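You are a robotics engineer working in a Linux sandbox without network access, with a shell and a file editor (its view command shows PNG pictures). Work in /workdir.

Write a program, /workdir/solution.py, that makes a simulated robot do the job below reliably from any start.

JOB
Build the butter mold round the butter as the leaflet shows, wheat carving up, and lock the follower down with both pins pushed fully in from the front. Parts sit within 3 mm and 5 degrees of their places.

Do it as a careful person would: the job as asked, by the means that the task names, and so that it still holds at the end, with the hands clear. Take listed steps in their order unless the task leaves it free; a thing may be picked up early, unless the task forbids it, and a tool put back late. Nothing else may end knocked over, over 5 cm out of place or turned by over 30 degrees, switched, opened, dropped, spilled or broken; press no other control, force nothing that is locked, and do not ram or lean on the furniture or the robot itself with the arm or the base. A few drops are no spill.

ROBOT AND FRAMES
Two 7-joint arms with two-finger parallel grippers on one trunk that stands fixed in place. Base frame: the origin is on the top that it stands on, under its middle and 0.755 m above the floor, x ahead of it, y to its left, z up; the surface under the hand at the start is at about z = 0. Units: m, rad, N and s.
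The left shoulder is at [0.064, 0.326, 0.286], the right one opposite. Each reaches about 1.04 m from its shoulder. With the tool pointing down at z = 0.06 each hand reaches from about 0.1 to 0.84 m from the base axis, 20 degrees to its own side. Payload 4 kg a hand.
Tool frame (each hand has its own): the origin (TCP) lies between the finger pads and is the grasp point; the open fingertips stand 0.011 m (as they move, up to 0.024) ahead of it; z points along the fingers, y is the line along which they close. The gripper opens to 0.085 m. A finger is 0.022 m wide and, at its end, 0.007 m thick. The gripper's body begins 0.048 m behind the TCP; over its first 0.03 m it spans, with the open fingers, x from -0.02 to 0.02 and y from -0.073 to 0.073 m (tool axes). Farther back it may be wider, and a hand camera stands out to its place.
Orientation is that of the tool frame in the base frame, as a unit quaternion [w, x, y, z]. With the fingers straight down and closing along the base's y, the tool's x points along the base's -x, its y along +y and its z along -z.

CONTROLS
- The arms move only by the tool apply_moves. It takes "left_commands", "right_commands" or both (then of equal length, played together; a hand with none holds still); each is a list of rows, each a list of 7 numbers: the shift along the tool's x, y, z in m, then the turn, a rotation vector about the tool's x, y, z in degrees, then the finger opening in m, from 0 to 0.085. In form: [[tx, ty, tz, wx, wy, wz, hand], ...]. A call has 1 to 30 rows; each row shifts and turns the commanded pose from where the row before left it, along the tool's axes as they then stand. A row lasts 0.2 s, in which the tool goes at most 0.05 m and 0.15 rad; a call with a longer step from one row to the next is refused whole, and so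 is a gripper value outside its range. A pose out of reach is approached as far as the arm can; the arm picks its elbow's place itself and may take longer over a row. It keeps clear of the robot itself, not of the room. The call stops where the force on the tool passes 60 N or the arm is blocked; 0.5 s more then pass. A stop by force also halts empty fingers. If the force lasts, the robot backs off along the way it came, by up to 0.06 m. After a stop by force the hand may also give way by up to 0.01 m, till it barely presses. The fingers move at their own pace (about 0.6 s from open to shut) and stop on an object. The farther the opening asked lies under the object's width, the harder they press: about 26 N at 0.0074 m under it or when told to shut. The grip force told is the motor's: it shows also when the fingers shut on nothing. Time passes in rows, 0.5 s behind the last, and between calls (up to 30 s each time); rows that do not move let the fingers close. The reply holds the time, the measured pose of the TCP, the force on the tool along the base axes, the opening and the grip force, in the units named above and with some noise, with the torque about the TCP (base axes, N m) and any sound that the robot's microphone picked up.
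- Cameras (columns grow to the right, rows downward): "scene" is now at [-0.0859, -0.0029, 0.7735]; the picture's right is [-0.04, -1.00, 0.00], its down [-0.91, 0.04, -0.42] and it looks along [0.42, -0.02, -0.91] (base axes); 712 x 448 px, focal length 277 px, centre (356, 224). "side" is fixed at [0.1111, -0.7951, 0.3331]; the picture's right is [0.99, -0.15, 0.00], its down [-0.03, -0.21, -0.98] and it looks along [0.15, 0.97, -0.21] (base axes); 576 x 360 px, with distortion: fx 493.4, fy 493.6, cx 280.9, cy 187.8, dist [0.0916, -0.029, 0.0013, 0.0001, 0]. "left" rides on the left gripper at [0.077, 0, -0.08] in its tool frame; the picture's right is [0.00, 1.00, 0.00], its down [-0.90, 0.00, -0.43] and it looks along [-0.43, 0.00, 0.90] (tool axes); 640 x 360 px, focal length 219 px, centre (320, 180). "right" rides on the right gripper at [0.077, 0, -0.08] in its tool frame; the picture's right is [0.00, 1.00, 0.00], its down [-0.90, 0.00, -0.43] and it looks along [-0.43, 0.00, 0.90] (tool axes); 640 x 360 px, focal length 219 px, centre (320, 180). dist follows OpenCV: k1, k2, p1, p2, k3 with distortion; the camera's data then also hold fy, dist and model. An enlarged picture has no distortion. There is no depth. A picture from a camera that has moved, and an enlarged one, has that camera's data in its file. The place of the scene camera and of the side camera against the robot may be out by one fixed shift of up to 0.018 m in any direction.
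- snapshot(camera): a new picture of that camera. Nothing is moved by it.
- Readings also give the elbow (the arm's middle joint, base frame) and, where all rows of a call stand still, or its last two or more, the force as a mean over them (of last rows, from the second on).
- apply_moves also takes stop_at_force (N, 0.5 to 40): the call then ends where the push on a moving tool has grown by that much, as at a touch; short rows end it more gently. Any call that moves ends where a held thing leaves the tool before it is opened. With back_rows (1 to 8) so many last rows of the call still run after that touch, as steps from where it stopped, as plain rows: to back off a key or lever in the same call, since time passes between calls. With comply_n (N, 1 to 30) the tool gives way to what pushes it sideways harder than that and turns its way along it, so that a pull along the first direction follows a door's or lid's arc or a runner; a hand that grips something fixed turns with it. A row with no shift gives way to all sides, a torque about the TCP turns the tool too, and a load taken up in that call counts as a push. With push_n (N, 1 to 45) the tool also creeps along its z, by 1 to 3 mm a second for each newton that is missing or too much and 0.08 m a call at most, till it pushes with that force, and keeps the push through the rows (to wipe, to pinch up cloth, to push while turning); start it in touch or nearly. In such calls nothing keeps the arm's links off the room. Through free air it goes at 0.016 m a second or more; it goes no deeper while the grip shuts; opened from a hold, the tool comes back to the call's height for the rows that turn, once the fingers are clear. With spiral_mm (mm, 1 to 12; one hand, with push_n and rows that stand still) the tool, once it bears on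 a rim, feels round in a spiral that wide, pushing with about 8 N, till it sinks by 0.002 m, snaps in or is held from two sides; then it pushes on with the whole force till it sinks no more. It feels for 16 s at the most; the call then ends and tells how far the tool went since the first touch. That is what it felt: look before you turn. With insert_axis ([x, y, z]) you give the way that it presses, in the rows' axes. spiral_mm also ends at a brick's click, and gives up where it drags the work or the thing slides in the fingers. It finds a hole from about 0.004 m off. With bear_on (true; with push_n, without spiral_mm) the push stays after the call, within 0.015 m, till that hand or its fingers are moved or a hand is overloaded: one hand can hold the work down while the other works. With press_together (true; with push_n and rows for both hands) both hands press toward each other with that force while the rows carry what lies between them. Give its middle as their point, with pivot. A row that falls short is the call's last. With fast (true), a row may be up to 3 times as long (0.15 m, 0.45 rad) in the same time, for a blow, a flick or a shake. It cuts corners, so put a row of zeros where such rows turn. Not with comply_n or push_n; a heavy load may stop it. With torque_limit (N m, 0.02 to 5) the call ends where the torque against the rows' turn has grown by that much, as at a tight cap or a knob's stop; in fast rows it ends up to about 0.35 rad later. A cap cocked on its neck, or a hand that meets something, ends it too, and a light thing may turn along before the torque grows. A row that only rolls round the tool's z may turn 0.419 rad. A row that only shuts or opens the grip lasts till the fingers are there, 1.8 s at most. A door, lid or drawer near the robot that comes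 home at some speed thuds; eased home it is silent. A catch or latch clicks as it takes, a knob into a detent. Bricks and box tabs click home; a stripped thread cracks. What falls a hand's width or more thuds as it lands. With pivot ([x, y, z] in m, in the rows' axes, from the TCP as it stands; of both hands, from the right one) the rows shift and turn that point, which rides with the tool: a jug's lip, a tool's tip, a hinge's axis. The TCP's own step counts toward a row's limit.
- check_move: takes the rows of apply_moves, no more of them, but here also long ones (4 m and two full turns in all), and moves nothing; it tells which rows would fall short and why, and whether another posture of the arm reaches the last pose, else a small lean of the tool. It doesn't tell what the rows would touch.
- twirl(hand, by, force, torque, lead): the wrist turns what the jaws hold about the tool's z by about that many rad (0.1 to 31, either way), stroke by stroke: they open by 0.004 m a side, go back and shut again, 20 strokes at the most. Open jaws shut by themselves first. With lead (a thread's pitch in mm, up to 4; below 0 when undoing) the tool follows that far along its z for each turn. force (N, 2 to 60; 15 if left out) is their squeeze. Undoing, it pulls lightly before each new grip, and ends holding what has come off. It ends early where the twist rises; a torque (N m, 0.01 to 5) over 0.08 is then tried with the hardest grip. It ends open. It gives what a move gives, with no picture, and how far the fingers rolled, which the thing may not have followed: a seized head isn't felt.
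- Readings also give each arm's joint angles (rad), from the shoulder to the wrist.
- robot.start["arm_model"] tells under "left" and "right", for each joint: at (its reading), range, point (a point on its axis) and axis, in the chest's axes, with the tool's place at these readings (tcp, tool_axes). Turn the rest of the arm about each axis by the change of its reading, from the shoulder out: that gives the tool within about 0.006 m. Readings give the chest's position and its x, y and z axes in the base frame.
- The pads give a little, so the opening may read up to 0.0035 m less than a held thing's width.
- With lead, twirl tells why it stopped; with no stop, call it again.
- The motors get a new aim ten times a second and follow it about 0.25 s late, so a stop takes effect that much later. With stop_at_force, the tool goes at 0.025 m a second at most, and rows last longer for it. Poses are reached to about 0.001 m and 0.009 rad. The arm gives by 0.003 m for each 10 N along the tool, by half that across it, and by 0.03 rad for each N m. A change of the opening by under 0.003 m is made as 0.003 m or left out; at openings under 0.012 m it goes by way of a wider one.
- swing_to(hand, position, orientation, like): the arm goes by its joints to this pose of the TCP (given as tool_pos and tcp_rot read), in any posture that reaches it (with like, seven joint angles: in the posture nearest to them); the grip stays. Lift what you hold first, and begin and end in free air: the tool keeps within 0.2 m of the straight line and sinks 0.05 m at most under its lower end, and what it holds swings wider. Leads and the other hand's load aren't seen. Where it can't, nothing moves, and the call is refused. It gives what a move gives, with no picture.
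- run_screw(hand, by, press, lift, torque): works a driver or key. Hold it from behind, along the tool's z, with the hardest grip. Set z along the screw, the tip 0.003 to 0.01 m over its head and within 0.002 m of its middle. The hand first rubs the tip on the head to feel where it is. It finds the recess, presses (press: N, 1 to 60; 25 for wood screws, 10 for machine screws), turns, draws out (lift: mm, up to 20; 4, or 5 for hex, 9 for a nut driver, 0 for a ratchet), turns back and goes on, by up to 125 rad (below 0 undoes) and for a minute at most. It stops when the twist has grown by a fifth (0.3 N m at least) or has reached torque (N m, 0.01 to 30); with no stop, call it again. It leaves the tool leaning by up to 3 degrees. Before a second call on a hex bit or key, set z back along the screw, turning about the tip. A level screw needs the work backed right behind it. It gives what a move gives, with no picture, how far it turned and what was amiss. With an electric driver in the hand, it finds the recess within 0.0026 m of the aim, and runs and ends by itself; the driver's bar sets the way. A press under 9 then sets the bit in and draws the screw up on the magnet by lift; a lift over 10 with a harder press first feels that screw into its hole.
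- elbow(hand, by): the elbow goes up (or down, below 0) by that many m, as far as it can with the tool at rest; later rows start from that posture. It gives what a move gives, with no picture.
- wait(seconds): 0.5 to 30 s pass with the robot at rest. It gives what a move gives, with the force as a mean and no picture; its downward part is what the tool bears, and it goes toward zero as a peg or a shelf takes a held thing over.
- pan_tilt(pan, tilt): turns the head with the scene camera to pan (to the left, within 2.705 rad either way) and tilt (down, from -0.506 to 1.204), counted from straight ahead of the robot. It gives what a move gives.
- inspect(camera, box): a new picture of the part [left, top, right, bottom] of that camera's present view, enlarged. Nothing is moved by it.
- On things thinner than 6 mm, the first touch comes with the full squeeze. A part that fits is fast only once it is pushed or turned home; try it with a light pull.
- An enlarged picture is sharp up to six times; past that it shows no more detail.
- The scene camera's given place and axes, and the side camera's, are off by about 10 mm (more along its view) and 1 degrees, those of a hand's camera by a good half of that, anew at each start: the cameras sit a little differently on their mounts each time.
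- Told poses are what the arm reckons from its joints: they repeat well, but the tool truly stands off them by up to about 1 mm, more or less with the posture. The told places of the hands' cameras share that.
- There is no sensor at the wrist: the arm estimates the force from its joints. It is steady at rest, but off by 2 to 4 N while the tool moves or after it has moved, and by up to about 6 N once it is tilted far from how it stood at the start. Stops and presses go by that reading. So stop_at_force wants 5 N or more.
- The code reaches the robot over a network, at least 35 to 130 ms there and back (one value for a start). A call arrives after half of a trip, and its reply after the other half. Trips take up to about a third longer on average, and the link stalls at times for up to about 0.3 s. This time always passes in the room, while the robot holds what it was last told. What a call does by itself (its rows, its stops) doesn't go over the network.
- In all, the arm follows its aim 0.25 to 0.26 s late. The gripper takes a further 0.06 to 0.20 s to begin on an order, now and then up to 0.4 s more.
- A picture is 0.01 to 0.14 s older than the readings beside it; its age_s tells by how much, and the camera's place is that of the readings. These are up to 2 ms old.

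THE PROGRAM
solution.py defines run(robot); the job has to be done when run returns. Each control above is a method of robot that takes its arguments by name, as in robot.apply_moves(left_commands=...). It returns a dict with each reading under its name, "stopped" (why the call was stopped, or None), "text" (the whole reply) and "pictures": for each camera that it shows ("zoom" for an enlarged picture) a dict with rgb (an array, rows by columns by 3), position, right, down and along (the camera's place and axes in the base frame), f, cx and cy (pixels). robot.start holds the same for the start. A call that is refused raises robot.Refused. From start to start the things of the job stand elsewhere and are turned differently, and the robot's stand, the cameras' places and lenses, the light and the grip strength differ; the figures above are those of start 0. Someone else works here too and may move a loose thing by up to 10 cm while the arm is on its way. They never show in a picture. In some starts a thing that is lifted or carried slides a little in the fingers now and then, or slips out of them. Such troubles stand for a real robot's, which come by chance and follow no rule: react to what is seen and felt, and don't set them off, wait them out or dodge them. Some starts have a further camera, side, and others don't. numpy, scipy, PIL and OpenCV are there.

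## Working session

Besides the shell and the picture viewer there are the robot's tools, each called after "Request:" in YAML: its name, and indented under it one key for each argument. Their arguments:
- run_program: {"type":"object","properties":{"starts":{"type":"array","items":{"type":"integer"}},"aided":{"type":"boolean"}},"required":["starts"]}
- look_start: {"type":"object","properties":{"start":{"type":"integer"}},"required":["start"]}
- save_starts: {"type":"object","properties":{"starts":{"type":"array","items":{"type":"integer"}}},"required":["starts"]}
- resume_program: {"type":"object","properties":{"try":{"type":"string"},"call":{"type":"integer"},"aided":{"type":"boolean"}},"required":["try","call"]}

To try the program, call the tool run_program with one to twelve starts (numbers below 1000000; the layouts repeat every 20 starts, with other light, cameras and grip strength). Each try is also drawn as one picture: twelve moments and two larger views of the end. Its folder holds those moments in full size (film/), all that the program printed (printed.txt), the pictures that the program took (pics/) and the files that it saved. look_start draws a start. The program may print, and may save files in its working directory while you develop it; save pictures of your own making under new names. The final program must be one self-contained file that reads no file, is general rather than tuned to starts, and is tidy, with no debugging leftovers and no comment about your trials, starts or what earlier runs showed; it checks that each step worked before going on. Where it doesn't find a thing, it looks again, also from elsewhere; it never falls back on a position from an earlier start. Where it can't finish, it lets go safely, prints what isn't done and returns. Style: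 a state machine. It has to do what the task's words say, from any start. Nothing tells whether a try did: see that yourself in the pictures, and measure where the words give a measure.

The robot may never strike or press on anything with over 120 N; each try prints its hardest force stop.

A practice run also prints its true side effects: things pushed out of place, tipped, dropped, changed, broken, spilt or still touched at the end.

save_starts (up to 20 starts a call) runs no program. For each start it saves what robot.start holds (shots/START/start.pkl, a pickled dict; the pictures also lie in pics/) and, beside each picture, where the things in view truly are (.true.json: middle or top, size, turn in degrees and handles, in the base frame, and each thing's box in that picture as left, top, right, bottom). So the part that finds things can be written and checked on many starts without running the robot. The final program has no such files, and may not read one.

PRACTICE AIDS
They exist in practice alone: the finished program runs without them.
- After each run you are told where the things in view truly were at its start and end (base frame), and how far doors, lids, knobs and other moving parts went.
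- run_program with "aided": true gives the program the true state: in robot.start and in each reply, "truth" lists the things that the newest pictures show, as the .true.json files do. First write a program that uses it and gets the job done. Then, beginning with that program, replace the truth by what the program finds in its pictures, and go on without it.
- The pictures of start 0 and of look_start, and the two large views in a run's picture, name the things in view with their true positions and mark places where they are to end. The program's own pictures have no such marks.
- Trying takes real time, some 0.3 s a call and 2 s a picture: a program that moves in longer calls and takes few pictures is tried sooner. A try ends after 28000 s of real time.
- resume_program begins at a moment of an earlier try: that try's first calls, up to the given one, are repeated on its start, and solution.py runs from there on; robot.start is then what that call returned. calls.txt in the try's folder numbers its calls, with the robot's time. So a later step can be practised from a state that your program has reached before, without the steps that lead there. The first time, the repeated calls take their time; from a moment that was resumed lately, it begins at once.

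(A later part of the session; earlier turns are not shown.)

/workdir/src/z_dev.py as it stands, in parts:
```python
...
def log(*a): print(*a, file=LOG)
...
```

```bash
cd /workdir && cat > lg3.sh <<'E'
#!/bin/bash
# insertions only
cat $(ls -d /workdir/runs/$1*)/log.txt | awk '/^find_part/{print $1,$5,$6,$7} /^insert/{p=1} /^find_part/{p=0} p' | grep -v "measure_mold\|stopped\|check: \|^insert\|^let_go\|^check #\|search" | sed 's/(true yaw/(/; s/  */ /g; s/\[ /[/g; s/ \]/]/g; s/ real=[0-9]*//' | cut -c1-${2:-120}
E
chmod +x lg3.sh; ./lg3.sh 047
```

```text
find_part the back wall
 [5] measure_hold side wall 0.88 [0.64, 0.92] [300. -71. 134.8] [-89.8 -0. -0.2] err [0.1 -1. -0.2] ( -90.0 tilt 0)
 [7] measure_hold side wall 0.87 [0.61, 0.92] [299.9 -69.3 106.] [-89.8 -0. -0.3] err [0.1 -1.2 0.] ( -90.0 tilt 0)
 move right False off [-0.2 -0.4 9.8] 0.3 [-1.1, -0.8, 2.6] 
 move right True off [0.3 -0.3 -0.2] 0.6 [-3.1, -2.5, 0.3] 
 move right False off [0. -0.6 3.4] 0.3 [-1.3, -0.4, 1.9] 
lower True
 [9] check side wall 0.91 [0.91, 0.91] [299.4 -68.4 31.2] [-89.8 -0. -0.3] err [0.5 0.7 1.2] ( -90.0 tilt 0)
find_part the front wall
 [14] measure_hold side wall 0.91 [0.95, 0.9] [230.5 -69.6 136.6] [-89.7 0.2 -0.2] err [0.6 0.3 0.6] ( -90.0 tilt 0)
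 [16] measure_hold side wall 0.87 [0.9, 0.86] [231.3 -68.9 106.9] [-89.7 0.3 -0.1] err [0.4 -0.1 0.9] ( -90.0 tilt 0)
SABOTAGE miss (0, 1.5, 0)
 move right False off [-0. -0.9 34.7] 0.1 [-0.3, 0.1, 1.1] 
 move right True off [0.2 -0.2 0.] 0.5 [-0.8, -2.2, 2.4] 
 move right False off [0.2 -0.6 10.2] 0.5 [-0.9, -3.3, 0.9] 
 move right True off [-0.2 -0.9 1.] 0.3 [-0.2, -8.0, 5.5] 
 move right False off [-0.2 -2.7 6.6] 0.3 [-0.8, -1.0, 1.8] 
 move right True off [-0.2 -1.3 -0.3] 0.5 [-0.5, -3.3, 3.0] 
 move right False off [-0.1 -0.4 2.6] 0.4 [0.6, -0.4, 3.1] 
lower True
 [18] check side wall 0.96 [0.94, 0.88] [231.7 -67.9 30.5] [-90. 0.1 -0.1] err [-0.3 0.1 0.5] ( -90.0 tilt 0)
find_part the follower 
 [23] measure_hold follower 0.74 [0.76, 0.73] [267.7 -68.5 136.6] [90.6 0.4 0.7] err [1.1 0.7 -0.4] ( 90.0 tilt 0)
 [24] measure_hold follower 0.74 [0.76, 0.73] [267.7 -68.5 136.6] [90.6 0.4 0.7] err [1.1 0.7 -0.4] ( 90.0 tilt 0)
 [26] measure_hold follower 0.76 [0.74, 0.78] [266.8 -67.6 106.7] [90.3 -0.1 0.4] err [1. 1.4 -0.3] ( 90.0 tilt 1)
 [27] measure_hold follower 0.76 [0.74, 0.79] [266.9 -67.6 106.7] [90.3 -0.1 0.4] err [1. 1.3 -0.3] ( 90.0 tilt 1)
SABOTAGE miss (1.2, 1.2, 0)
 move left False off [-0.8 -0. 19.3] 0.3 [-0.5, -0.1, 1.0] 
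 move left True off [0.8 0.1 0.1] 0.2 [-1.0, 0.1, 1.8] 
 move left False off [-0.6 -0. 12.7] 0.2 [-2.1, 1.7, 3.4] 
 move left True off [0.4 0.4 0.7] 0.2 [-2.1, 0.6, 5.4] 
 move left True off [0.6 -0.4 1.8] 0.3 [-3.4, 1.4, 8.0] 
 move left True off [0.3 1. -0.3] 0.4 [-2.3, -0.4, 3.1] 
 move left True off [0.4 0.9 -0.5] 0.3 [-2.0, -0.2, 3.0] 
lower True
 [29] check follower 0.29 [0.32, 0.26] [267.5 -67.9 77.5] [91.5 0.5 -1.3] err [1.9 0.3 5.5] ( 89.0 tilt 90)
 [31] check follower 0.23 [0.18, 0.3] [268.4 -66. 71.2] [90. -2.2 0.9] err [3.8 0.9 -0.9] ( 89.0 tilt 90)
 [33] check follower 0.23 [0.18, 0.28] [269. -67.1 73.] [89.2 -0.9 2.1] err [5. 0.5 1.] ( 89.0 tilt 90)
survey #280 t=509.2 
 free_fit took 13
 [34] survey follower 0.56 [0.56, 0.46, 0.6, 0.67] [293.1 -67.7 99.7] [89.8 -0.1 -91.1] err [1.1 0.4 0.2] ( 89.0 tilt 90
find_part the follower 
 [45] measure_hold follower 0.78 [0.8, 0.77] [266.3 -67.4 136.9] [89.7 0.2 0.9] err [-0.3 1.7 0.9] ( 90.0 tilt 0)
 [46] measure_hold follower 0.79 [0.81, 0.78] [266.1 -67.5 136.8] [89.8 0.1 1.2] err [-0.3 1.6 0.8] ( 90.0 tilt 0)
 [48] measure_hold follower 0.80 [0.79, 0.81] [265.6 -67. 106.7] [89.8 0.2 -0.3] err [-0.5 1.1 0.7] ( 90.0 tilt 1)
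 move right True off [-0. 0.2 0.] 0.2 [-0.2, 0.1, 1.1] 
lower True
 [50] check follower 0.75 [0.78, 0.66] [266.5 -67.4 72.2] [89.8 0.1 0.1] err [0.5 1.6 0.2] ( 90.0 tilt 0)
scene [13.8 -1.1 5.2 -0.4 0.4 -0.] [0.8 11.5]
left [-3. 1.9 6. 0.1 0.2 0.] [0.6 11.7]
right [-4.3 5.9 -12.9 0.2 0.2 -0.3] [4.1 13.]
the wheat block [-0.1 0.2 -0. 0.1 -0.1 -0.2]
the right end wall [-0.3 -0.4 0. -0.3 -0.2 0.3]
the left end wall [0.4 -0.1 -0.3 -0. 0.3 0.2]
the butter [-0.1 -0.1 0.7 -0.1 1.2 0.3]
the back wall [-0. -0.1 1.1 -0.2 -0.2 0.]
the front wall [-0.2 -0.1 -0.1 0.1 0. -0.1]
the follower [0.3 -0.8 -0. -0.1 -0. -0.2]
```

```bash
cd /workdir; ls; wc -l src/*; cat build.sh
```

```text
__pycache__
base2.py
build.sh
e1.py
e2.py
e3.py
e4.py
e5.py
e6.py
e7.py
e8.py
ed.py
fin.py
h1.py
h2.py
h3.py
h4.py
h5.py
h6.py
h7.py
lg.sh
lg2.sh
lg3.sh
lib0.py
m1.py
m2.py
m3.py
m4.py
meas.py
mont.py
pics
proto.py
proto2.py
pv.py
runs
shots
sol_dev.py
solution.py
src
src_v1
src_v2
src_v3
src_v4
start0
summ.py
t0.py
t1.py
t10.py
t11.py
t12.py
t13.py
t14.py
t15.py
t16.py
t17.py
t18.py
t19.py
t2.py
t20.py
t21.py
t22.py
t23.py
t24.py
t25.py
t26.py
t27.py
t28.py
t29.py
t3.py
t30.py
t31.py
t32.py
t33.py
t34.py
t35.py
t36.py
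t37.py
t38.py
t39.py
t4.py
t5.py
t6.py
t7.py
t8.py
t9.py
v
vis0.py
  251 src/a_geom.py
  262 src/b_vision.py
  133 src/c_kit.py
  242 src/d_robot.py
  884 src/e_job.py
  129 src/z_dev.py
 1901 total
#!/bin/bash
cd /workdir; cat src/a_geom.py src/b_vision.py src/c_kit.py src/d_robot.py src/e_job.py > solution.py
[ "$1" = dev ] && cat src/z_dev.py >> solution.py
[ -n "$2" ] && echo "RESUME = '$(ls /workdir/runs/$2*/state$3.pkl)'" >> solution.py
[ -n "$4" ] && echo "$4" >> solution.py
python3 -m py_compile solution.py && wc -l solution.py
```

```bash
cd /workdir; cat src/e_job.py
```

```text
# ---------------------------------------------------------------- finding things

WORK_MIDDLE, WORK_EXTENT = (0.28, 0.0), (0.22, 0.47)
SURE = 0.5              # the belief from which a thing counts as seen
LOOSE = spread(8, 8, 8, 6, 6, 6)
FIXED = np.zeros(6)


@dataclass(eq=False)
class Part:
    kind: Kind
    pose: np.ndarray
    surveyed: bool = False

    @property
    def solid(self):
        return self.pose, self.kind.shape.bulk

    @property
    def corners(self):
        return apply(self.pose, self.kind.shape.corners)

    @property
    def extent(self):
        return np.array([self.corners.min(0), self.corners.max(0)])

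    @property
    def middle(self):
        return self.extent.mean(0)

    def in_sight(self, view, solids):
        return view.shows(apply(self.pose, self.kind.shape.core), solids).mean() > 0.5

    def sunk_in(self, solids):
        """Whether much of the part would lie within other things."""
        points = apply(self.pose, self.kind.shape.core[::9])
        return np.mean([clearance(point[None], solids) < 0 for point in points]) >= 0.2

    def covers(self, other):
        """Whether the other's middle lies on this part, as seen from above."""
        return clearance(np.array([[*other.middle[:2], self.middle[2]]]), [self.solid]) < 10 * MM


def around(points, margin):
    """The corners of a box that holds the points with a margin."""
    return cloud(np.stack([points.min(0) - margin, points.max(0) + margin], -1)[None], 10.0)


def levelled(pose, height):
    """The pose set upright at a height, with its x turned away from the robot."""
    yaw = np.degrees(np.arctan2(pose[1, 0], pose[0, 0]))
    return shift(*pose[:2, 3], height) @ turn('z', (yaw + 90) % 180 - 90)


def best_fit(kind, guesses, views, doubt, reach, solids=(), rating=belief):
    """Fit a part from each guess; gives the belief and the pose of the best fit."""
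    poses = [fit(kind.shape, guess, views, doubt, reach, solids) for guess in guesses]
    return surest((rating(kind.shape, kind.tint, pose, views, solids), pose) for pose in poses)


def surest(fits):
    return max(fits, key=lambda found: found[0])


def loose_fit(kind, guesses, views, doubt, reach, solids):
    """The best fit of a part that lies about."""
    sure, pose = best_fit(kind, guesses, views, doubt, reach, solids, lone_belief)
    return sure, rolled_level(pose) if kind is PIN else pose


def staying_level(pose, any_height):
    """The doubt about a part that lies level like this."""
    plumb = np.abs(pose[2, :3]) > 0.5
    return LOOSE * np.r_[~plumb | any_height, plumb]


def righted(kind, pose):
    """The pose tipped about the part's middle until one of its axes stands plumb."""
    axis = pose[:3, np.abs(pose[2, :3]).argmax()]
    tipping = np.cross(axis * np.sign(axis[2]), UP)
    middle = shift(*Part(kind, pose).middle)
    return middle @ twist(np.r_[0, 0, 0, unit(tipping) * np.arcsin(np.linalg.norm(tipping))]) @ inv(middle) @ pose


def resting_fit(kind, guesses, views, reach, solids):
    """Fit a part from nearby. A small tilt hardly shows, so it counts as level unless a tilt fits clearly better."""
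    if kind is PIN:
        return loose_fit(kind, guesses, views, LOOSE, reach, solids)
    upright = [righted(kind, guess) for guess in guesses]
    level = surest(loose_fit(kind, [pose], views, staying_level(pose, True), reach, solids) for pose in upright)
    leaning = [*guesses, *(level[1] @ turn(axis, degrees) for degrees in (10, -10) for axis in 'xy')]
    tilted = loose_fit(kind, leaning, views, LOOSE, reach, solids)
    clearly = tilted[0] > level[0] + 0.04 and apart(tilted[1], righted(kind, tilted[1]))[1] > 6.5
    return tilted if clearly else level


def held_fit(kind, pose, tool, views, solids):
    """Fit a part that may have slid in the fingers, or a pin that may have tipped between them."""
    slid = [shift(z=-slide * MM) @ pose for slide in range(-4, 29, 4)]
    slid += [shift(*side * MM * tool[:3, 0]) @ pose for side in (5, -5)]
    if kind is PIN:
        head, from_side = shift(kind.grip.offsets[0] * MM), len(views) > 1
        tipped = [pose @ head @ turn('y', degrees) @ inv(head) for degrees in range(-32, 33, 4) if from_side]
        views = [view.yellows(kind.tint) for view in views]
        return best_fit(kind, tipped + slid, views, spread(3, 1, 4, 0, 5 * from_side, 1), 4 * MM, solids)
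    doubt = spread(2, 2, 4, 4, 4, 4) if kind is FOLLOWER else spread(3, 0.5, 4, 0.5, 4, 0.5)
    sure, found = best_fit(kind, [pose], views, doubt, 4 * MM, solids)
    if sure < 0.8 or apart(found, pose)[0] > 2 * MM:
        sure, found = best_fit(kind, slid, views, doubt, 4 * MM, solids)
    return sure, found


def seated_fit(kind, goal, others, views, doubt, solids):
    """Fit a part at its goal or at other likely poses; a pin, anywhere on its way in."""
    if kind is PIN:
        others, doubt = [goal @ shift(-out * MM) for out in range(4, 45, 4)], spread(4, 1, 1, 0, 1, 1)
    return best_fit(kind, [goal, *others], views, doubt, 3.5 * MM, solids)


def blank(kind, pose, views, solids):
    """Whether the part is the block, and its upper face lacks the wheat: dark marks that lie askew to the grain."""
    if kind is not BLOCK:
        return False
    face = apply(pose, np.stack(np.meshgrid(np.arange(-38, 39), np.arange(-17, 18), [12]), -1)[:, :, 0] * MM)
    marks = []
    for view in views:
        light = np.log(view.sample(view.project(face)).mean(-1) + 0.02).astype(np.float32)
        dark = cv2.morphologyEx(light, cv2.MORPH_BLACKHAT, np.ones((1, 9)))
        marks += list(dark.ravel()[view.shows(face.reshape(-1, 3), [*solids, (pose, BLOCK_SHAPE.boxes)])] > 0.1)
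    return len(marks) > 500 and np.mean(marks) < 0.1


def free_fit(kind, near, views, slab, solids):
    """Fit a part that may lie any way up, at a pose or somewhere near it."""
    def evidence(found):
        return found[0] * sum(len(view.outline(kind.shape, found[1], solids)[0]) for view in views) ** 0.5

    guesses = [Part(kind, near)]
    for pose in hunt(kind.shape, kind.tint, views, guesses[0].middle, apply(slab, BOARD_CORNERS), solids):
        part = Part(kind, pose)
        if len(guesses) < 9 and all(cdist(part.corners, other.corners).min(1).max() > 9 * MM for other in guesses):
            guesses += [part, Part(kind, flipped(kind, pose))]
    for view in views[:2]:
        level = search(kind, view, guesses[0].middle, (0.12, 0.12), [BOARD_TOP, 0.0], solids, 2)
        guesses += [Part(kind, pose) for _, pose in level[:2]]
    sure, pose = max((loose_fit(kind, [part.pose], views, LOOSE, 7 * MM, solids) for part in guesses), key=evidence)
    if kind in (BLOCK, BUTTER) and pose[2, 2] < 0:
        pose = flipped(kind, pose)
    return sure, flipped(kind, pose) if blank(kind, pose, views, solids) else pose


def search(kind, view, middle, extent, grounds, solids=(), count=5):
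    """Parts of a kind lying around a middle, on one of the ground heights: (belief, pose), the surest first."""
    found = []
    for ground, rest in itertools.product(grounds, kind.rests):
        for place in spot(view, rest.plan, ground + rest.top, kind.tint, middle, extent, count):
            guesses = [place @ shift(z=ground) @ pose for pose in rest.poses]
            doubt = LOOSE if kind in (PIN, SLAB) else staying_level(guesses[0], False)
            sure, pose = loose_fit(kind, guesses, [view], doubt, 6 * MM, solids)
            if sure > SURE and not Part(kind, pose).sunk_in(solids):
                found.append((sure, pose))
    return sorted(found, key=lambda item: -item[0])


def hand_eye(views, sightings):
    """A camera's correction on its mount, and the slab's pose, from the slab as seen in each view."""
    def unpack(values):
        return twist(values[:6]), levelled(sightings[0], SLAB_TOP) @ twist([*values[6:8], 0, 0, 0, values[8]])

    def misses(values):
        mount, slab = unpack(values)
        seen = [untwist(inv(slab) @ view.pose @ mount @ inv(view.pose) @ pose) for view, pose in zip(views, sightings)]
        return np.r_[np.ravel(seen / spread(1, 1, 1, 1, 1, 0.5)), values[:6] / spread(6, 6, 12, 1, 1, 1)]

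    return unpack(least_squares(misses, np.zeros(9), loss='soft_l1').x)


# ---------------------------------------------------------------- the job

@dataclass(eq=False)
class Grasp:
    cost: float
    name: tuple             # tells this way of taking the part from the others
    arm: Arm
    grip: Grip
    variant: np.ndarray     # the turn of the part that leaves its look unchanged, under which it is taken
    hold: np.ndarray        # the tool's pose in the part's axes
    back: np.ndarray        # the side from which the tool comes, in the part's axes
    place: np.ndarray       # where the part is let go, in the slab's axes


def choices(kind):
    """The turns under which a part may be taken, and the hand's leans and yaws on it; each with its cost."""
    if kind is PIN:
        turns = [(lean, yaw, abs(lean) * 0.015 + (yaw == 0) * 0.4) for lean in (0, 20, 35, 45, -20) for yaw in (180, 0)]
        return [(turn('x', roll), abs(roll) * 0.015) for roll in (0, 25, -25)], turns
    turns = [(lean, 0, abs(lean) * 0.03) for lean in (0, 20, -20, 35, -35)]
    return [(np.eye(4), 0), (HALF_TURN, 0)], turns + [(0, 90, 0.18)] * (kind is FOLLOWER)


class GiveUp(Exception):
    pass


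class Job:
    """The state machine: each state is a method that returns the next state."""

    TRIES = 10

    def __init__(self, robot):
        self.rig = Rig(robot)
        self.slab = None            # the pose of the slab's top
        self.placed = {}            # the steps done: their parts' poses in the slab's axes
        self.mold = SLAB            # the look of the slab with these parts
        self.loose = []             # the parts known to lie about
        self.stands = []            # the emptied racks and cradles
        self.mistaken = []          # what looked like a part from afar only
        self.rechecked = []         # the steps that were gone back to
        self.step = self.part = self.grasp = self.holding = None
        self.tries, self.failed_grasps = 0, []

    def run(self):
        state = self.prepare
        try:
            while state:
                state = state()
        except (GiveUp, self.rig.robot.Refused) as reason:
            self.give_up(reason)

    # ------------------------------------------------------------ what is where

    def parts(self):
        """Everything known to stand there, but for the part at hand."""
        built = [Part(step.kind, self.slab @ pose) for step, pose in self.placed.items()]
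        return [Part(SLAB, self.slab), *built, *(part for part in self.loose if part is not self.part)]

    def solids(self):
        return [part.solid for part in self.parts()]

    def obstacles(self):
        return [*self.solids(), *self.stands, (shift(self.slab[0, 3]), FENCE)]

    def skyline(self, start, end, margin=0.13):
        """The height of the tallest thing near the way from one pose to another."""
        way = np.linspace(start[:2, 3], end[:2, 3], 20)
        corners = np.vstack([part.corners for part in [*self.parts(), *self.loose]])
        near = np.linalg.norm(corners[:, None, :2] - way, axis=-1).min(1) < margin
        return corners[near, 2].max(initial=SLAB_TOP)

    def way(self, start, end, hanging=0.025):
        """Waypoints over everything, for a tool with something hanging that far below it."""
        return route(start, end, self.skyline(start, end) + hanging + 0.03)

    def park(self, *arms):
        for arm in arms:
            arm.park(self.skyline(arm.aim, arm.parking) + 0.06 if self.slab is not None else 0.3)

    def work_area(self):
        return around(np.array([[*WORK_MIDDLE, 0.04]]), np.array([*WORK_EXTENT, 0.04]))

    def other_views(self):
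        """Pictures from elsewhere, for when the scene camera doesn't show a thing."""
        yield self.rig.scene.look()
        for arm in self.rig.arms:
            for x, y in ((0.26, 0.26), (0.30, 0.05), (0.24, -0.16)):
                tool = shift(x, y * arm.side, 0.24) @ turn('z', 180) @ DOWN
                if arm.reaches(*route(arm.aim, tool, 0.24)) and arm.travel(*route(arm.aim, tool, 0.24)):
                    yield arm.camera.look()
            self.park(arm)

    def before_mold(self):
        """The solids that may hide some of the mold."""
        return [part.solid for part in {*self.loose, self.part} if part]

    def measure_mold(self, view):
        """Follow the mold, which stands loose, in a picture of the working hand. Tells whether it was seen."""
        doubt, solids = spread(3, 3, 0.7, 0.1, 0.1, 1), self.before_mold()
        sure, pose = best_fit(self.mold, [self.slab], [view], doubt, 5 * MM, solids)
        if sure < 0.7:
            for _, found in search(self.mold, view, self.slab[:3, 3], (0.12, 0.12), [BOARD_TOP], solids)[:1]:
                sure, pose = best_fit(self.mold, [self.slab, levelled(found, SLAB_TOP)], [view], doubt, 5 * MM, solids)
        if sure > SURE:
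            self.slab = pose
        return sure > SURE

    def align(self, view):
        """Correct a picture's pose by the mold in it. Tells whether the mold is where it was."""
        fit(self.mold.shape, self.slab, [view], FIXED, 4 * MM, self.before_mold(), spread(2, 2, 2, 0.15, 0.15, 0.15))
        return support(self.mold.shape, self.slab, [view], self.before_mold()) > 0.6

    def both_views(self, arm):
        """The mold and the part at hand, seen by the working hand and from the side by the other."""
        own = arm.camera.look()
        self.measure_mold(own)
        corners = np.vstack([Part(SLAB, self.slab).corners, around(self.part.corners, 0.01)])
        side = self.rig.other(arm).camera.look(corners)
        return [own, side] if self.align(side) else [own]

    def watch(self, arm):
        """Bring a hand to where its camera looks at the mold from the side."""
        middle = self.slab[:3, 3] + [-0.03 if self.step.kind is PIN else 0, 0, 0.05]
        for x, y, z in ((0.12, 0.33, 0.23), (0.16, 0.38, 0.25), (0.06, 0.40, 0.27)):
            tool = arm.camera.facing(middle + [x, y * arm.side, z], middle)
            if apart(arm.aim, tool)[0] < 0.02 or (arm.reaches(tool) and arm.travel(tool)):
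                return

    def overlook(self, arm):
        """Bring a hand upright over the mold, its camera on another side each time."""
        pin = self.step.kind is PIN
        height = max(0.16, self.skyline(arm.aim, self.slab, 0.08) + 0.05, self.part.corners[:, 2].max() + 0.05)
        ahead = 0 if pin else heading(arm.aim)
        for yaw in (90 * arm.side, -90 * arm.side, 180) if pin else (0, 90, -90):
            tool = shift(self.slab[0, 3] - 0.025 * pin, self.slab[1, 3], height) @ turn('z', ahead + yaw) @ DOWN
            way = at_height(arm.aim, max(arm.aim[2, 3], height)), tool
            if arm.reaches(*way):
                arm.travel(*way)
                yield

    # ------------------------------------------------------------ states: getting ready
< truncated lines 322-577 >
....step.place @ self.grasp.hold, end]
        return [shift(z=self.step.kind.hover) @ end, end]

    def carrying(self, start):
        """Waypoints for carrying the part from a pose to well over its place."""
        end = shift(z=0.045 if self.step.kind is PIN else 0.03) @ self.lining_up()[0]
        hanging = end[2, 3] - apply(end @ inv(self.grasp.hold), self.step.kind.shape.corners)[:, 2].min()
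        return self.way(start, end, max(hanging, 0.025))

    def approach(self):
        """Look at the part from two sides on the way down to it."""
        arm, part, kind = self.grasp.arm, self.part, self.step.kind
        if not arm.travel(*self.way(arm.aim, self.viewpoint()), opening=self.grasp.grip.opening):
            return self.grasp_failed()
        solids, planned = self.solids(), part.pose
        first = arm.camera.look(around(part.corners, 0.03))
        sure, pose = resting_fit(kind, [planned], [first], 8 * MM, solids)
        found = [] if part.surveyed else search(kind, first, part.middle, (0.03, 0.03), [BOARD_TOP, 0.0], solids, 3)
        if found and found[0][0] > sure + 0.01:
            sure, pose = found[0][0], nearest_twin(kind, found[0][1], planned)
        if sure < SURE:
            return self.survey
        part.pose = pose
        if apart(part.pose, planned)[0] > 0.025 or apart(part.pose, planned)[1] > 25:
            return self.plan_grasp
        over = self.taking(self.standoff())
        if not arm.travel(at_height(over, max(arm.aim[2, 3], over[2, 3])), over, step=0.02):
            return self.grasp_failed()
        second = arm.camera.look(around(part.corners, 0.012))
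        guesses = [shift(*depth * MM * unit(first.eye - part.middle)) @ part.pose for depth in (0, 5, -5, 10, -10)]
        _, pose = resting_fit(kind, guesses, [first, second], 4 * MM, solids)
        if belief(kind.shape, kind.tint, pose, [second], solids) < SURE or blank(kind, pose, [first, second], solids):
            return self.survey
        part.pose = pose
        return self.take

    def standoff(self):
        """How far back on its way the fingertips are well clear of the part at hand."""
        grasp = self.grasp
        tips = apply(grasp.hold, [0, 0, fingertip(grasp.grip.opening)])
        return max(((self.step.kind.shape.corners - tips) @ grasp.back).max() + 0.012, 0.02)

    def grasp_failed(self):
        self.failed_grasps.append(self.grasp.name)
        return self.survey

    def take(self):
        arm, part, kind = self.grasp.arm, self.part, self.step.kind
        over, tool = self.taking(self.standoff()), self.taking()
        if self.room(apply(tool, cloud(hand_boxes(arm.opening), 0.008)), self.obstacles()) < -1.5 * MM:
            return self.plan_grasp
        if not arm.move(over, tool, step=0.005, guard=7):
            arm.move(over)
            return self.grasp_failed()
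        sure, pose = best_fit(kind, [part.pose], [arm.camera.look()], spread(4, 4, 1, 1, 1, 3), 5 * MM, self.solids())
        if sure < 0.7 * SURE or apart(pose, part.pose)[0] > 4 * MM:
            arm.move(over)
            return self.survey
        if kind is BUTTER:
            arm.pinch(kind.grip.width)
        else:
            arm.grip(0.0)
        if not self.holds():
            arm.grip(self.grasp.grip.opening)
            arm.move(over)
            return self.grasp_failed()
        if kind.stand is not None and self.tries == 1:
            self.stands.append((part.pose, kind.stand))
        self.loose.remove(part)
        self.holding, self.mistaken = tool, []
        return self.carry

    def holds(self):
        return self.grasp.arm.holds(self.grasp.grip.width)

    def hand_over(self):
        """Take the part from the hand that holds it out, in the grip for putting it in."""
        given, giver, taker = self.grasp, self.grasp.arm, self.rig.other(self.grasp.arm)
        self.part.pose = giver.pose @ inv(given.hold)
        grasps = self.grasps([taker], self.step.kind.grip, [giver.solid])
        if self.choose(grasps, lambda: [self.taking(0.09), self.taking()]) and self.close_in(giver):
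            giver.grip(given.grip.opening)
            giver.move(giver.aim @ shift(z=-0.06), step=0.015)
            giver.travel(giver.parking)
            self.holding = self.slab @ SPARE_PLACE @ self.grasp.hold
            return self.carry
        taker.travel(taker.aim @ shift(z=-0.07), taker.parking)
        self.grasp = given
        return self.put_back if self.holds() else self.dropped

    def close_in(self, giver):
        """Look at the part in the giver's hand, and grip it. Tells whether the other hand has it."""
        arm, part, views = self.grasp.arm, self.part, [giver.camera.look()]
        for back in (0.09, self.standoff()):
            if not arm.travel(self.taking(back), opening=self.grasp.grip.opening):
                return False
            views.append(arm.camera.look(around(part.corners, 0.02)))
            guesses = [part.pose, *(part.pose @ turn(axis, degrees) for axis in 'xyz' for degrees in (6, -6))]
            sure, part.pose = best_fit(part.kind, guesses, views, LOOSE, 6 * MM)
            if sure < SURE:
                return False
        if not arm.move(self.taking(self.standoff()), self.taking(), step=0.005, guard=7):
            return False
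        arm.grip(0.0)
        if not self.holds():
            arm.grip(self.grasp.grip.opening)
        return self.holds()

    # ------------------------------------------------------------ states: putting it in

    def carry(self):
        arm = self.grasp.arm
        if arm.move(shift(z=0.015) @ arm.aim, step=0.008):
            arm.travel(*self.carrying(arm.aim))
        if not self.holds():
            return self.dropped
        if self.handing():
            return self.hand_over
        self.watch(self.rig.other(arm))
        return self.insert

    def dropped(self):
        print(f'{self.step.name} slipped out of the fingers; looking for it')
        arm, self.holding = self.grasp.arm, None
        self.part.pose = arm.pose @ inv(self.grasp.hold)
        arm.move(shift(z=0.03) @ arm.aim, opening=self.grasp.grip.opening)
        return self.check if np.linalg.norm((self.part.pose - self.slab)[:2, 3]) < 0.07 else self.survey

    def measure_hold(self):
        """See how the part sits in the fingers, where it may have slid. Tells whether it was seen."""
        arm, kind = self.grasp.arm, self.step.kind
        if kind is BUTTER:
            kind = replace(kind, shape=butter_shape(arm.width / MM))
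        self.part.pose = arm.pose @ inv(self.grasp.hold)
        sure, pose = held_fit(kind, self.part.pose, arm.pose, self.both_views(arm), self.solids())
        if sure > SURE:
            self.part.pose, self.grasp.hold = pose, inv(pose) @ arm.pose
        return sure > SURE

    def insert(self):
        arm, kind = self.grasp.arm, self.step.kind
        for attempt in range(5):
            if not self.holds():
                return self.dropped
            if not self.measure_hold():
                arm.travel(shift(z=0.01) @ arm.aim)
                continue
            start, end = self.lining_up()
            if attempt == 0 or apart(arm.aim, start)[0] > 4 * MM:
                arm.travel(at_height(start, max(start[2, 3], arm.aim[2, 3])), start, step=0.015)
                if not (self.holds() and self.measure_hold()):
                    continue
                start, end = self.lining_up()
            if (self.slide_in if kind is PIN else self.lower)(start, end) or not self.holds():
                return self.let_go
            arm.travel(start, step=0.01)
        return self.put_back

    def lower(self, start, end):
        """Lower the part gently, feeling round for the opening where it meets a rim. Tells whether it got there."""
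        arm, kind = self.grasp.arm, self.step.kind
        seat = shift(z=-kind.press) @ end
        arm.move(shift(z=-0.003) @ start, seat, step=0.002, guard=7)
        for radius in (1.5, 2.0, 2.5) if kind in (SHORT, LONG, FOLLOWER) else ():
            if apart(arm.pose, end)[0] < 2 * MM or not self.holds():
                break
            bearing = at_height(end, arm.pose[2, 3] - 2 * MM)
            around_it = [shift(*point) @ bearing for point in circle(np.zeros(3), UP, radius * MM, 10)]
            arm.move(bearing, *around_it, *around_it[1:], bearing, guard=16)
            arm.move(seat, step=0.002, guard=7)
        return apart(arm.pose, end)[0] < 2.5 * MM

    def slide_in(self, start, end):
        """Slide the pin in. One that misses the hole tips in the fingers with hardly any force, so look on the way."""
        arm, hold, way = self.grasp.arm, self.grasp.hold, unit(end[:3, 3] - start[:3, 3])
        arm.move(shift(*0.003 * way) @ start, shift(*0.018 * way) @ start, step=0.002, guard=7)
        if self.rig.readings['stopped'] or not self.measure_hold() or apart(hold, self.grasp.hold)[1] > 4:
            return False
        arm.move(end, step=0.005, guard=7)
        return apart(arm.pose, end)[0] < 2.5 * MM

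    def put_back(self):
        """Return the part to where it was taken, to take it anew."""
        arm = self.grasp.arm
        self.failed_grasps.append(self.grasp.name)
        arm.travel(*self.way(arm.aim, shift(z=0.04) @ self.holding, 0.09))
        arm.move(self.holding, step=0.005, guard=7)
        arm.grip(self.grasp.grip.opening)
        self.part.pose, self.holding = arm.pose @ inv(self.grasp.hold), None
        return self.survey

    def let_go(self):
        arm, kind = self.grasp.arm, self.step.kind
        self.part.pose = arm.pose @ inv(self.grasp.hold)
        arm.grip(self.grasp.grip.opening)
        self.holding = None
        if kind is PIN:
            arm.move(self.slab @ shift(-0.022) @ inv(self.slab) @ arm.aim, step=0.01)
        arm.move(shift(z=0.02) @ arm.aim, step=0.008)
        return self.check

    def check(self):
        """See whether the part that was let go sits in its place; where it doesn't show, look from other sides."""
        arm, kind = self.grasp.arm, self.step.kind
        for _ in self.overlook(arm):
            views = self.both_views(arm)
            goal = nearest_twin(kind, self.slab @ self.step.place, self.part.pose)
            others = [self.part.pose, shift(z=4 * MM) @ goal, shift(z=8 * MM) @ goal]
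            sure, pose = seated_fit(kind, goal, others, views, spread(3, 3, 3, 3, 3, 3), self.solids())
            if sure > SURE:
                break
        else:
            return self.survey
        self.part.pose = flipped(kind, pose) if blank(kind, pose, views[:1], self.solids()) else pose
        return self.judge() or self.survey

    def judge(self):
        """The next state, if the part at hand sits in its place or is a pin that sticks out of it."""
        kind, pose = self.step.kind, self.part.pose
        goal = nearest_twin(kind, self.slab @ self.step.place, pose)
        out = -(inv(goal) @ pose)[0, 3]
        if kind is PIN and 1.2 * MM < out < 60 * MM:
            distance, angle = apart(goal @ shift(-out), pose)
            return self.push_pin if distance < 5 * MM and angle < 8 else None
        distance, angle = apart(goal, pose)
        if distance < 2.5 * MM and angle < 4:
            self.placed[self.step] = inv(self.slab) @ pose
            self.mold = mold_of(self.placed)
            return self.next_step
        return None

    def push_pin(self):
        """Push the pin home with the side of the shut fingers."""
        self.count_try()
        home = self.slab @ self.step.place
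        out = (inv(home) @ self.part.pose)[0, 3]
        worker = self.grasp.arm
        for arm, yaw in itertools.product((worker, self.rig.other(worker)), (180, 0)):
            if arm is not self.grasp.arm:
                self.park(worker, arm)
                self.grasp.arm = arm
            fingers = shift(-0.054 - 0.011, 0, fingertip(0.0) - 0.007) @ turn('z', yaw) @ DOWN
            behind, end = home @ shift(out - 0.010) @ fingers, home @ shift(2.5 * MM) @ fingers
            over = at_height(behind, 0.17)
            there = self.way(arm.aim, over) if arm is not worker else [at_height(arm.aim, 0.17), over]
            if arm.reaches(*there, behind, end):
                arm.travel(*there, opening=0.0)
                if arm.travel(behind, step=0.02):
                    arm.move(end, step=0.0015, guard=6)
                arm.move(behind, over, step=0.02)
                arm.grip(0.03)
                self.watch(self.rig.other(arm))
                return self.check
        raise GiveUp(f'{self.step.name} is out of reach for pushing')

    # ------------------------------------------------------------ states: ending

    def finish(self):
        self.park(*self.rig.arms)
        if self.back_to_displaced():
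            return self.check
        print('The mold is built and both pins are in.')
        return None

    def back_to_displaced(self):
        """With the hands clear, look at the walls, follower and pins; go back to the step of one that has moved."""
        view = self.rig.scene.look(around(Part(SLAB, self.slab).corners, 0.05))
        self.align(view)
        built = {step: Part(step.kind, self.slab @ pose) for step, pose in self.placed.items()}
        for step, part in built.items():
            if step.kind in (BLOCK, BUTTER) or self.rechecked.count(step) > 1:
                continue
            solids = [Part(SLAB, self.slab).solid, *(other.solid for other in built.values() if other is not part)]
            sure, pose = seated_fit(step.kind, part.pose, [], [view], spread(2, 2, 1, 1, 1, 1), solids)
            if sure < SURE or apart(pose, part.pose)[0] > 2.5 * MM:
                del self.placed[step]
                self.step, self.part, self.tries, self.mold = step, part, 0, mold_of(self.placed)
                self.rechecked.append(step)
                return True
        return False

    def give_up(self, reason):
        try:
            if self.holding is not None:
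                self.put_back()
            self.park(*self.rig.arms)
        except self.rig.robot.Refused:
            print('The arms could not be moved aside.')
        print(f'Stopped: {reason}. Not done:', ', '.join(step.name for step in STEPS if step not in self.placed))


def rolled_level(pose):
    """The pose of a round thing, rolled about its x so that its y lies level."""
    return pose @ turn('x', np.degrees(np.arctan2(-pose[2, 1], pose[2, 2])))


def flipped(kind, pose):
    """The pose turned upside down, end over end, with the body of the part staying in its place."""
    return pose @ shift(z=10 * MM if kind is FOLLOWER else Part(kind, np.eye(4)).extent[:, 2].sum()) @ turn('y', 180)


def nearest_twin(kind, pose, other):
    """Of the poses under which a part looks the same, the one nearest to another."""
    return pose if kind is PIN else min((pose, pose @ HALF_TURN), key=lambda twin: apart(twin, other)[1])


def run(robot):
    Job(robot).run()
```

```bash
cd /workdir; sed -n 318,582p src/e_job.py
```

```text
                arm.travel(*way)
                yield

    # ------------------------------------------------------------ states: getting ready

    def prepare(self):
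        self.rig.turn_head(0.0, 1.13)
        self.park(*self.rig.arms)
        return self.find_slab

    def find_slab(self):
        scene_view = self.rig.scene.look(self.work_area())
        for view in itertools.chain([scene_view], self.other_views()):
            found = search(SLAB, view, WORK_MIDDLE, WORK_EXTENT, [BOARD_TOP])
            if found:
                self.slab = levelled(found[0][1], SLAB_TOP)
                break
        else:
            raise GiveUp('the slab was not found')
        for arm in self.rig.arms:
            self.park(self.rig.other(arm))
            if not any(self.calibrate(arm) for _ in range(3)):
                raise GiveUp(f'the {arm.name} camera does not show the slab')
        self.park(*self.rig.arms)
        self.calibrate_scene()
        return self.next_step

    def calibrate(self, arm):
        """Learn how a hand's camera sits, by looking at the slab from all sides."""
        arm.camera.mount, views, sightings = np.eye(4), [], []
        ahead = arm.azimuth(self.slab @ DOWN) + 180 * arm.side
        for y, z, yaw in ((0.06, 0.19, 0), (0, 0.19, 130), (0, 0.16, 45),
                          (0, 0.19, -45), (0, 0.16, -130), (-0.06, 0.18, 0)):
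            tool = shift(self.slab[0, 3], self.slab[1, 3] + y * arm.side, z) @ turn('z', ahead + yaw * arm.side) @ DOWN
            arm.travel(*route(arm.aim, tool, z))
            view = arm.camera.look()
            found = search(SLAB, view, self.slab[:3, 3], (0.06, 0.06), [BOARD_TOP], count=3)
            if found:
                pose = found[0][1]
                views.append(view)
                sightings.append(pose if (inv(levelled(pose, 0)) @ pose)[0, 0] > 0 else pose @ HALF_TURN)
                self.slab = levelled(pose, SLAB_TOP)
        if len(views) < 4:
            return False
        mount, slab = hand_eye(views, sightings)
        told = views[0].pose
        for view in views:
            view.pose = view.pose @ mount
        self.slab = fit(SLAB_SHAPE, slab, views, spread(3, 3, 0, 0, 0, 1), 3 * MM,
                        mount_doubt=spread(3, 3, 3, 0.5, 0.5, 0.5))
        arm.camera.mount = inv(told) @ views[0].pose
        arm.camera.learn_grey(self.slab, views)
        return support(SLAB_SHAPE, self.slab, views) > 0.7

    def calibrate_scene(self):
        view = self.rig.scene.look(self.work_area())
        told = view.pose
        for _, pose in search(SLAB, view, self.slab[:3, 3], (0.06, 0.06), [BOARD_TOP])[:1]:
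            view.pose = shift(*self.slab[:3, 3] - pose[:3, 3]) @ told
            fit(SLAB_SHAPE, self.slab, [view], FIXED, 4 * MM, mount_doubt=spread(12, 12, 15, 0.8, 0.8, 0.8))
            self.rig.scene.mount = inv(told) @ view.pose
            self.rig.scene.learn_grey(self.slab, [view])

    # ------------------------------------------------------------ states: fetching a part

    def next_step(self):
        self.step = next((step for step in STEPS if step not in self.placed), None)
        self.part, self.tries, self.failed_grasps = None, 0, []
        return self.find_part if self.step else self.finish

    def count_try(self):
        self.tries += 1
        if self.tries > self.TRIES:
            raise GiveUp(f'{self.step.name} could not be found or put in')

    def find_part(self):
        self.park(*self.rig.arms)
        self.part, kind = None, self.step.kind
        later = {step.kind for step in STEPS[STEPS.index(self.step):] if step in self.placed}
        if later & {LONG, PIN} - {kind}:
            raise GiveUp(f'{self.step.name} has not stayed in its place, and other parts lock it')
        if self.tries and self.back_to_displaced():
            return self.check
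        view = self.rig.scene.look(self.work_area())
        self.loose = [part for part in self.loose if self.still_there(part, view)]
        for other in dict.fromkeys(step.kind for step in STEPS if step.kind is not PIN or kind is PIN or self.tries):
            self.take_stock(other, view, [BOARD_TOP])
        for view in itertools.chain([view], self.other_views()):
            if not self.candidates():
                self.take_stock(kind, view, [BOARD_TOP, 0.0, SLAB_TOP])
            if self.candidates():
                return self.plan_grasp
        self.count_try()
        self.part, self.mistaken = Part(kind, self.slab @ shift(0.035, 0.2 * (self.tries % 3 - 1))), []
        return self.survey

    def survey(self):
        """Look all round the place where the part at hand was last, as it isn't there or lies in some odd way."""
        self.park(*self.rig.arms)
        kind, middle, views = self.step.kind, self.part.middle, []
        self.loose = [part for part in self.loose if part is not self.part]
        arm = min(self.rig.arms, key=lambda arm: abs(np.linalg.norm(middle[:2] - arm.shoulder[:2]) - 0.45))
        ahead = arm.azimuth(shift(*middle) @ DOWN)
        for yaw in (45, 135, 225, 315):
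            tool = shift(*middle[:2], 0.2) @ turn('z', ahead + yaw * arm.side) @ DOWN @ shift(0.05)
            way = route(arm.aim, shift(x=max(0.0, 0.17 - tool[0, 3])) @ tool, 0.2)
            if arm.reaches(*way) and arm.travel(*way):
                views.append(arm.camera.look())
        slid_out = [(self.slab @ pose @ shift(-0.018), PIN_SHAPE.bulk) for step, pose in self.placed.items()
                    if step.kind is PIN]
        solids = self.solids() + slid_out
        sure, pose = free_fit(kind, self.part.pose, views, self.slab, solids) if len(views) > 1 else (0.0, None)
        if sure < SURE:
            self.mistaken.append(self.part)
            return self.find_part
        self.part = Part(kind, pose, surveyed=True)
        self.loose = [part for part in self.loose if not (part.kind is kind and part.covers(self.part))]
        if state := self.judge():
            return state
        self.loose.append(self.part)
        return self.find_part

    def candidates(self):
        """The parts that would do for this step, the nearest to the mold first."""
        return sorted((part for part in self.loose if part.kind is self.step.kind),
                      key=lambda part: np.linalg.norm(part.middle - self.slab[:3, 3]))

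    def still_there(self, part, view):
        solids = [other.solid for other in self.parts() if other is not part]
        if (part.surveyed and part.kind is self.step.kind) or not part.in_sight(view, solids):
            return True
        sure, pose = best_fit(part.kind, [part.pose], [view], spread(4, 4, 2, 1, 1, 2), 4 * MM, solids)
        return sure > SURE and apart(pose, part.pose)[0] < 7 * MM

    def take_stock(self, kind, view, grounds):
        """Add the parts of a kind that a picture shows and that aren't known yet."""
        def missing():
            wanted = sum(step.kind is kind and step not in self.placed for step in STEPS)
            return wanted > sum(part.kind is kind for part in self.loose)

        if missing():
            for _, pose in search(kind, view, WORK_MIDDLE, WORK_EXTENT, grounds, self.solids(), count=8):
                part = Part(kind, pose)
                known = any(other.kind is kind and other.covers(part) for other in self.loose + self.mistaken)
                afloat = part.corners[:, 2].min() > SLAB_TOP - 8 * MM and not Part(SLAB, self.slab).covers(part)
                if missing() and part.in_sight(view, self.solids()) and not afloat and not known:
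                    self.loose.append(part)

    def room(self, points, obstacles):
        """How far the points of a hand at the part keep from the obstacles; not at all if they touch the ground."""
        ground = min(self.part.corners[:, 2].min(), BOARD_TOP)
        return clearance(points, obstacles) if points[:, 2].min() > ground + 1 * MM else -np.inf

    def grasps(self, arms, grip, beside=()):
        """The ways to take the part at hand in that grip and put it in its place."""
        variants, turns = choices(self.step.kind)
        obstacles, hand = self.obstacles(), cloud(hand_boxes(grip.opening), 0.008)
        for offset, tips, (lean, yaw, turn_cost) in itertools.product(grip.offsets, grip.tips, turns):
            hold = grip.hold(offset, tips, lean, yaw)
            hold_cost = turn_cost + abs(offset) * 0.01 + 1.2 * grip.tips.index(tips) + 3 * (1 - self.part.pose[2, 2])
            points = apply(hold, hand)
            places = self.places(points, obstacles)
            for v, (variant, variant_cost) in enumerate(variants):
                source = self.part.pose @ variant
                taking = self.room(apply(source, points), [*obstacles, *beside])
                for (place, putting), arm in itertools.product(places, arms):
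                    room, tools = min(taking, putting), (source @ hold, self.slab @ place @ hold)
                    ease = min(arm.ease(shift(z=z) @ tool) for tool in tools for z in (0, 0.08))
                    if room > -1 * MM and ease > -0.4:
                        winding = abs(arm.winding(tools[0]) - arm.winding(tools[1]))
                        cost = hold_cost + variant_cost + 0.001 * winding - ease - 250 * min(room, 4 * MM)
                        yield Grasp(cost, (arm.name, offset, lean, yaw, v), arm, grip, variant, hold, UP, place)

    def places(self, points, obstacles):
        """Where the part may be let go, each with the room for the hand's points; a pin as far in as they allow."""
        def rooms(places):
            return [(place, clearance(apply(self.slab @ place, points), obstacles)) for place in places]

        if self.step.kind is not PIN:
            return rooms([self.step.place, self.step.place @ HALF_TURN])
        short_of_home = rooms(shift(-out * MM) @ self.step.place for out in range(8, 20, 2))
        return [(place, room) for place, room in short_of_home if room > 1.5 * MM][:1]

    def rescues(self):
        """The ways to take the part at hand where it lies awkwardly: with less slack, or to hand it over."""
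        kind, obstacles = self.step.kind, [*self.obstacles(), self.part.solid]
        for grasp in self.grasps(self.rig.arms, replace(kind.grip, slack=0.004)):
            yield replace(grasp, cost=grasp.cost + 1)
        for g, grip in enumerate(kind.rescues):
            hand = cloud(hand_boxes(grip.opening), 0.008)
            for offset, tips, lean, yaw in itertools.product(grip.offsets, grip.tips, (0, 20, -20, 45, -45), (0, 180)):
                hold = grip.hold(offset, tips, lean, yaw)
                for variant in kind.twins:
                    tool = self.part.pose @ variant @ hold
                    room = self.room(apply(tool, hand), obstacles) if tool[2, 2] < -0.65 else -np.inf
                    for arm in self.rig.arms if room > 0 else ():
                        taking = min(arm.ease(shift(z=z) @ tool) for z in (0, 0.08))
                        cost = (3 + abs(lean) * 0.02 + abs(offset) * 0.01 + 0.6 * (grip.tips.index(tips) + g)
                                + 2 * (1 + tool[2, 2]) - 400 * min(room, 5 * MM))
                        name = arm.name, offset, g
                        for ease, meeting in self.meetings(arm, grip, hold):
                            if (ease := min(ease, taking)) > -0.4:
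                                yield Grasp(cost - ease, name, arm, grip, variant, hold, -hold[:3, 2], meeting)

    def meetings(self, giver, grip, hold):
        """Places for handing the part over, with the two hands leaning alike; each with its ease."""
        usual, taker, side = self.step.kind.grip, self.rig.other(giver), grip.axes[:3, 2]
        across, up = unit(side - UP), unit(side + UP + 1e-3 * grip.axes[:3, 0])
        tipped = turn('z', 90 - 90 * giver.side) @ frame(rotation=[np.cross(across, up), across, up])
        for x, yaw in itertools.product((0.33, 0.39), (0, 25, -25, 45, -45)):
            pose = shift(x, np.clip(self.part.middle[1], -0.18, 0.18), 0.19) @ turn('z', yaw) @ tipped
            taking = max(taker.ease(pose @ usual.hold(0, usual.tips[0], 0, turned)) for turned in (0, 180))
            yield min(giver.ease(pose @ hold), taking) - 0.005 * abs(yaw), inv(self.slab) @ pose

    def choose(self, grasps, way):
        """Settle on a grasp for which the arm reaches all the way: one of the best, else of a sample of the rest."""
        ranked = sorted(grasps, key=lambda grasp: grasp.cost + 0.7 * self.failed_grasps.count(grasp.name))
        for self.grasp in ranked[:15] + ranked[15::len(ranked) // 60 + 1]:
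            if self.grasp.arm.reaches(*way()):
                return True
        return False

    def plan_grasp(self):
        def whole_way():
            viewpoint, tool = self.viewpoint(), self.taking()
            return [*self.way(self.grasp.arm.aim, viewpoint), at_height(self.taking(0.04), viewpoint[2, 3]), tool,
                    *self.carrying(tool), *self.lining_up()]

        self.count_try()
        self.park(*self.rig.arms)
        for self.part in self.candidates():
            rescues = self.rescues() if self.part.surveyed else ()
            if self.choose([*self.grasps(self.rig.arms, self.step.kind.grip), *rescues], whole_way):
                return self.approach
            if not self.part.surveyed:
                return self.survey
        self.loose = [part for part in self.loose if part.kind is not self.step.kind]
        return self.find_part

    def taking(self, back=0.0):
        """The tool's pose at the part at hand, or that far back on its way there."""
        return self.part.pose @ self.grasp.variant @ shift(*back * self.grasp.back) @ self.grasp.hold

    def handing(self):
        return self.grasp.grip in self.step.kind.rescues

    def viewpoint(self):
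        """A pose for a first look at the part at hand, from a little to the side."""
        tool = self.taking(0.09)
        over = at_height(tool, max(self.skyline(tool, tool) + 0.055, tool[2, 3]))
        aside = [shift(*0.05 * side * unit(tool[:3, 1] * [1, 1, 0])) @ over for side in (1, -1)]
        return max(aside, key=lambda pose: self.grasp.arm.ease(pose) + 8 * min(pose[0, 3], 0.25) - 2 * abs(pose[1, 3]))

    def lining_up(self):
        """The tool's poses with the part lined up before its place, and in its place."""
        end = self.slab @ self.grasp.place @ self.grasp.hold
        if self.handing():
            return [end, end]
        if self.step.kind is PIN:
            return [self.slab @ shift(-PIN_TRAVEL) @ self.step.place @ self.grasp.hold, end]
        return [shift(z=self.step.kind.hover) @ end, end]

    def carrying(self, start):
        """Waypoints for carrying the part from a pose to well over its place."""
        end = shift(z=0.045 if self.step.kind is PIN else 0.03) @ self.lining_up()[0]
```

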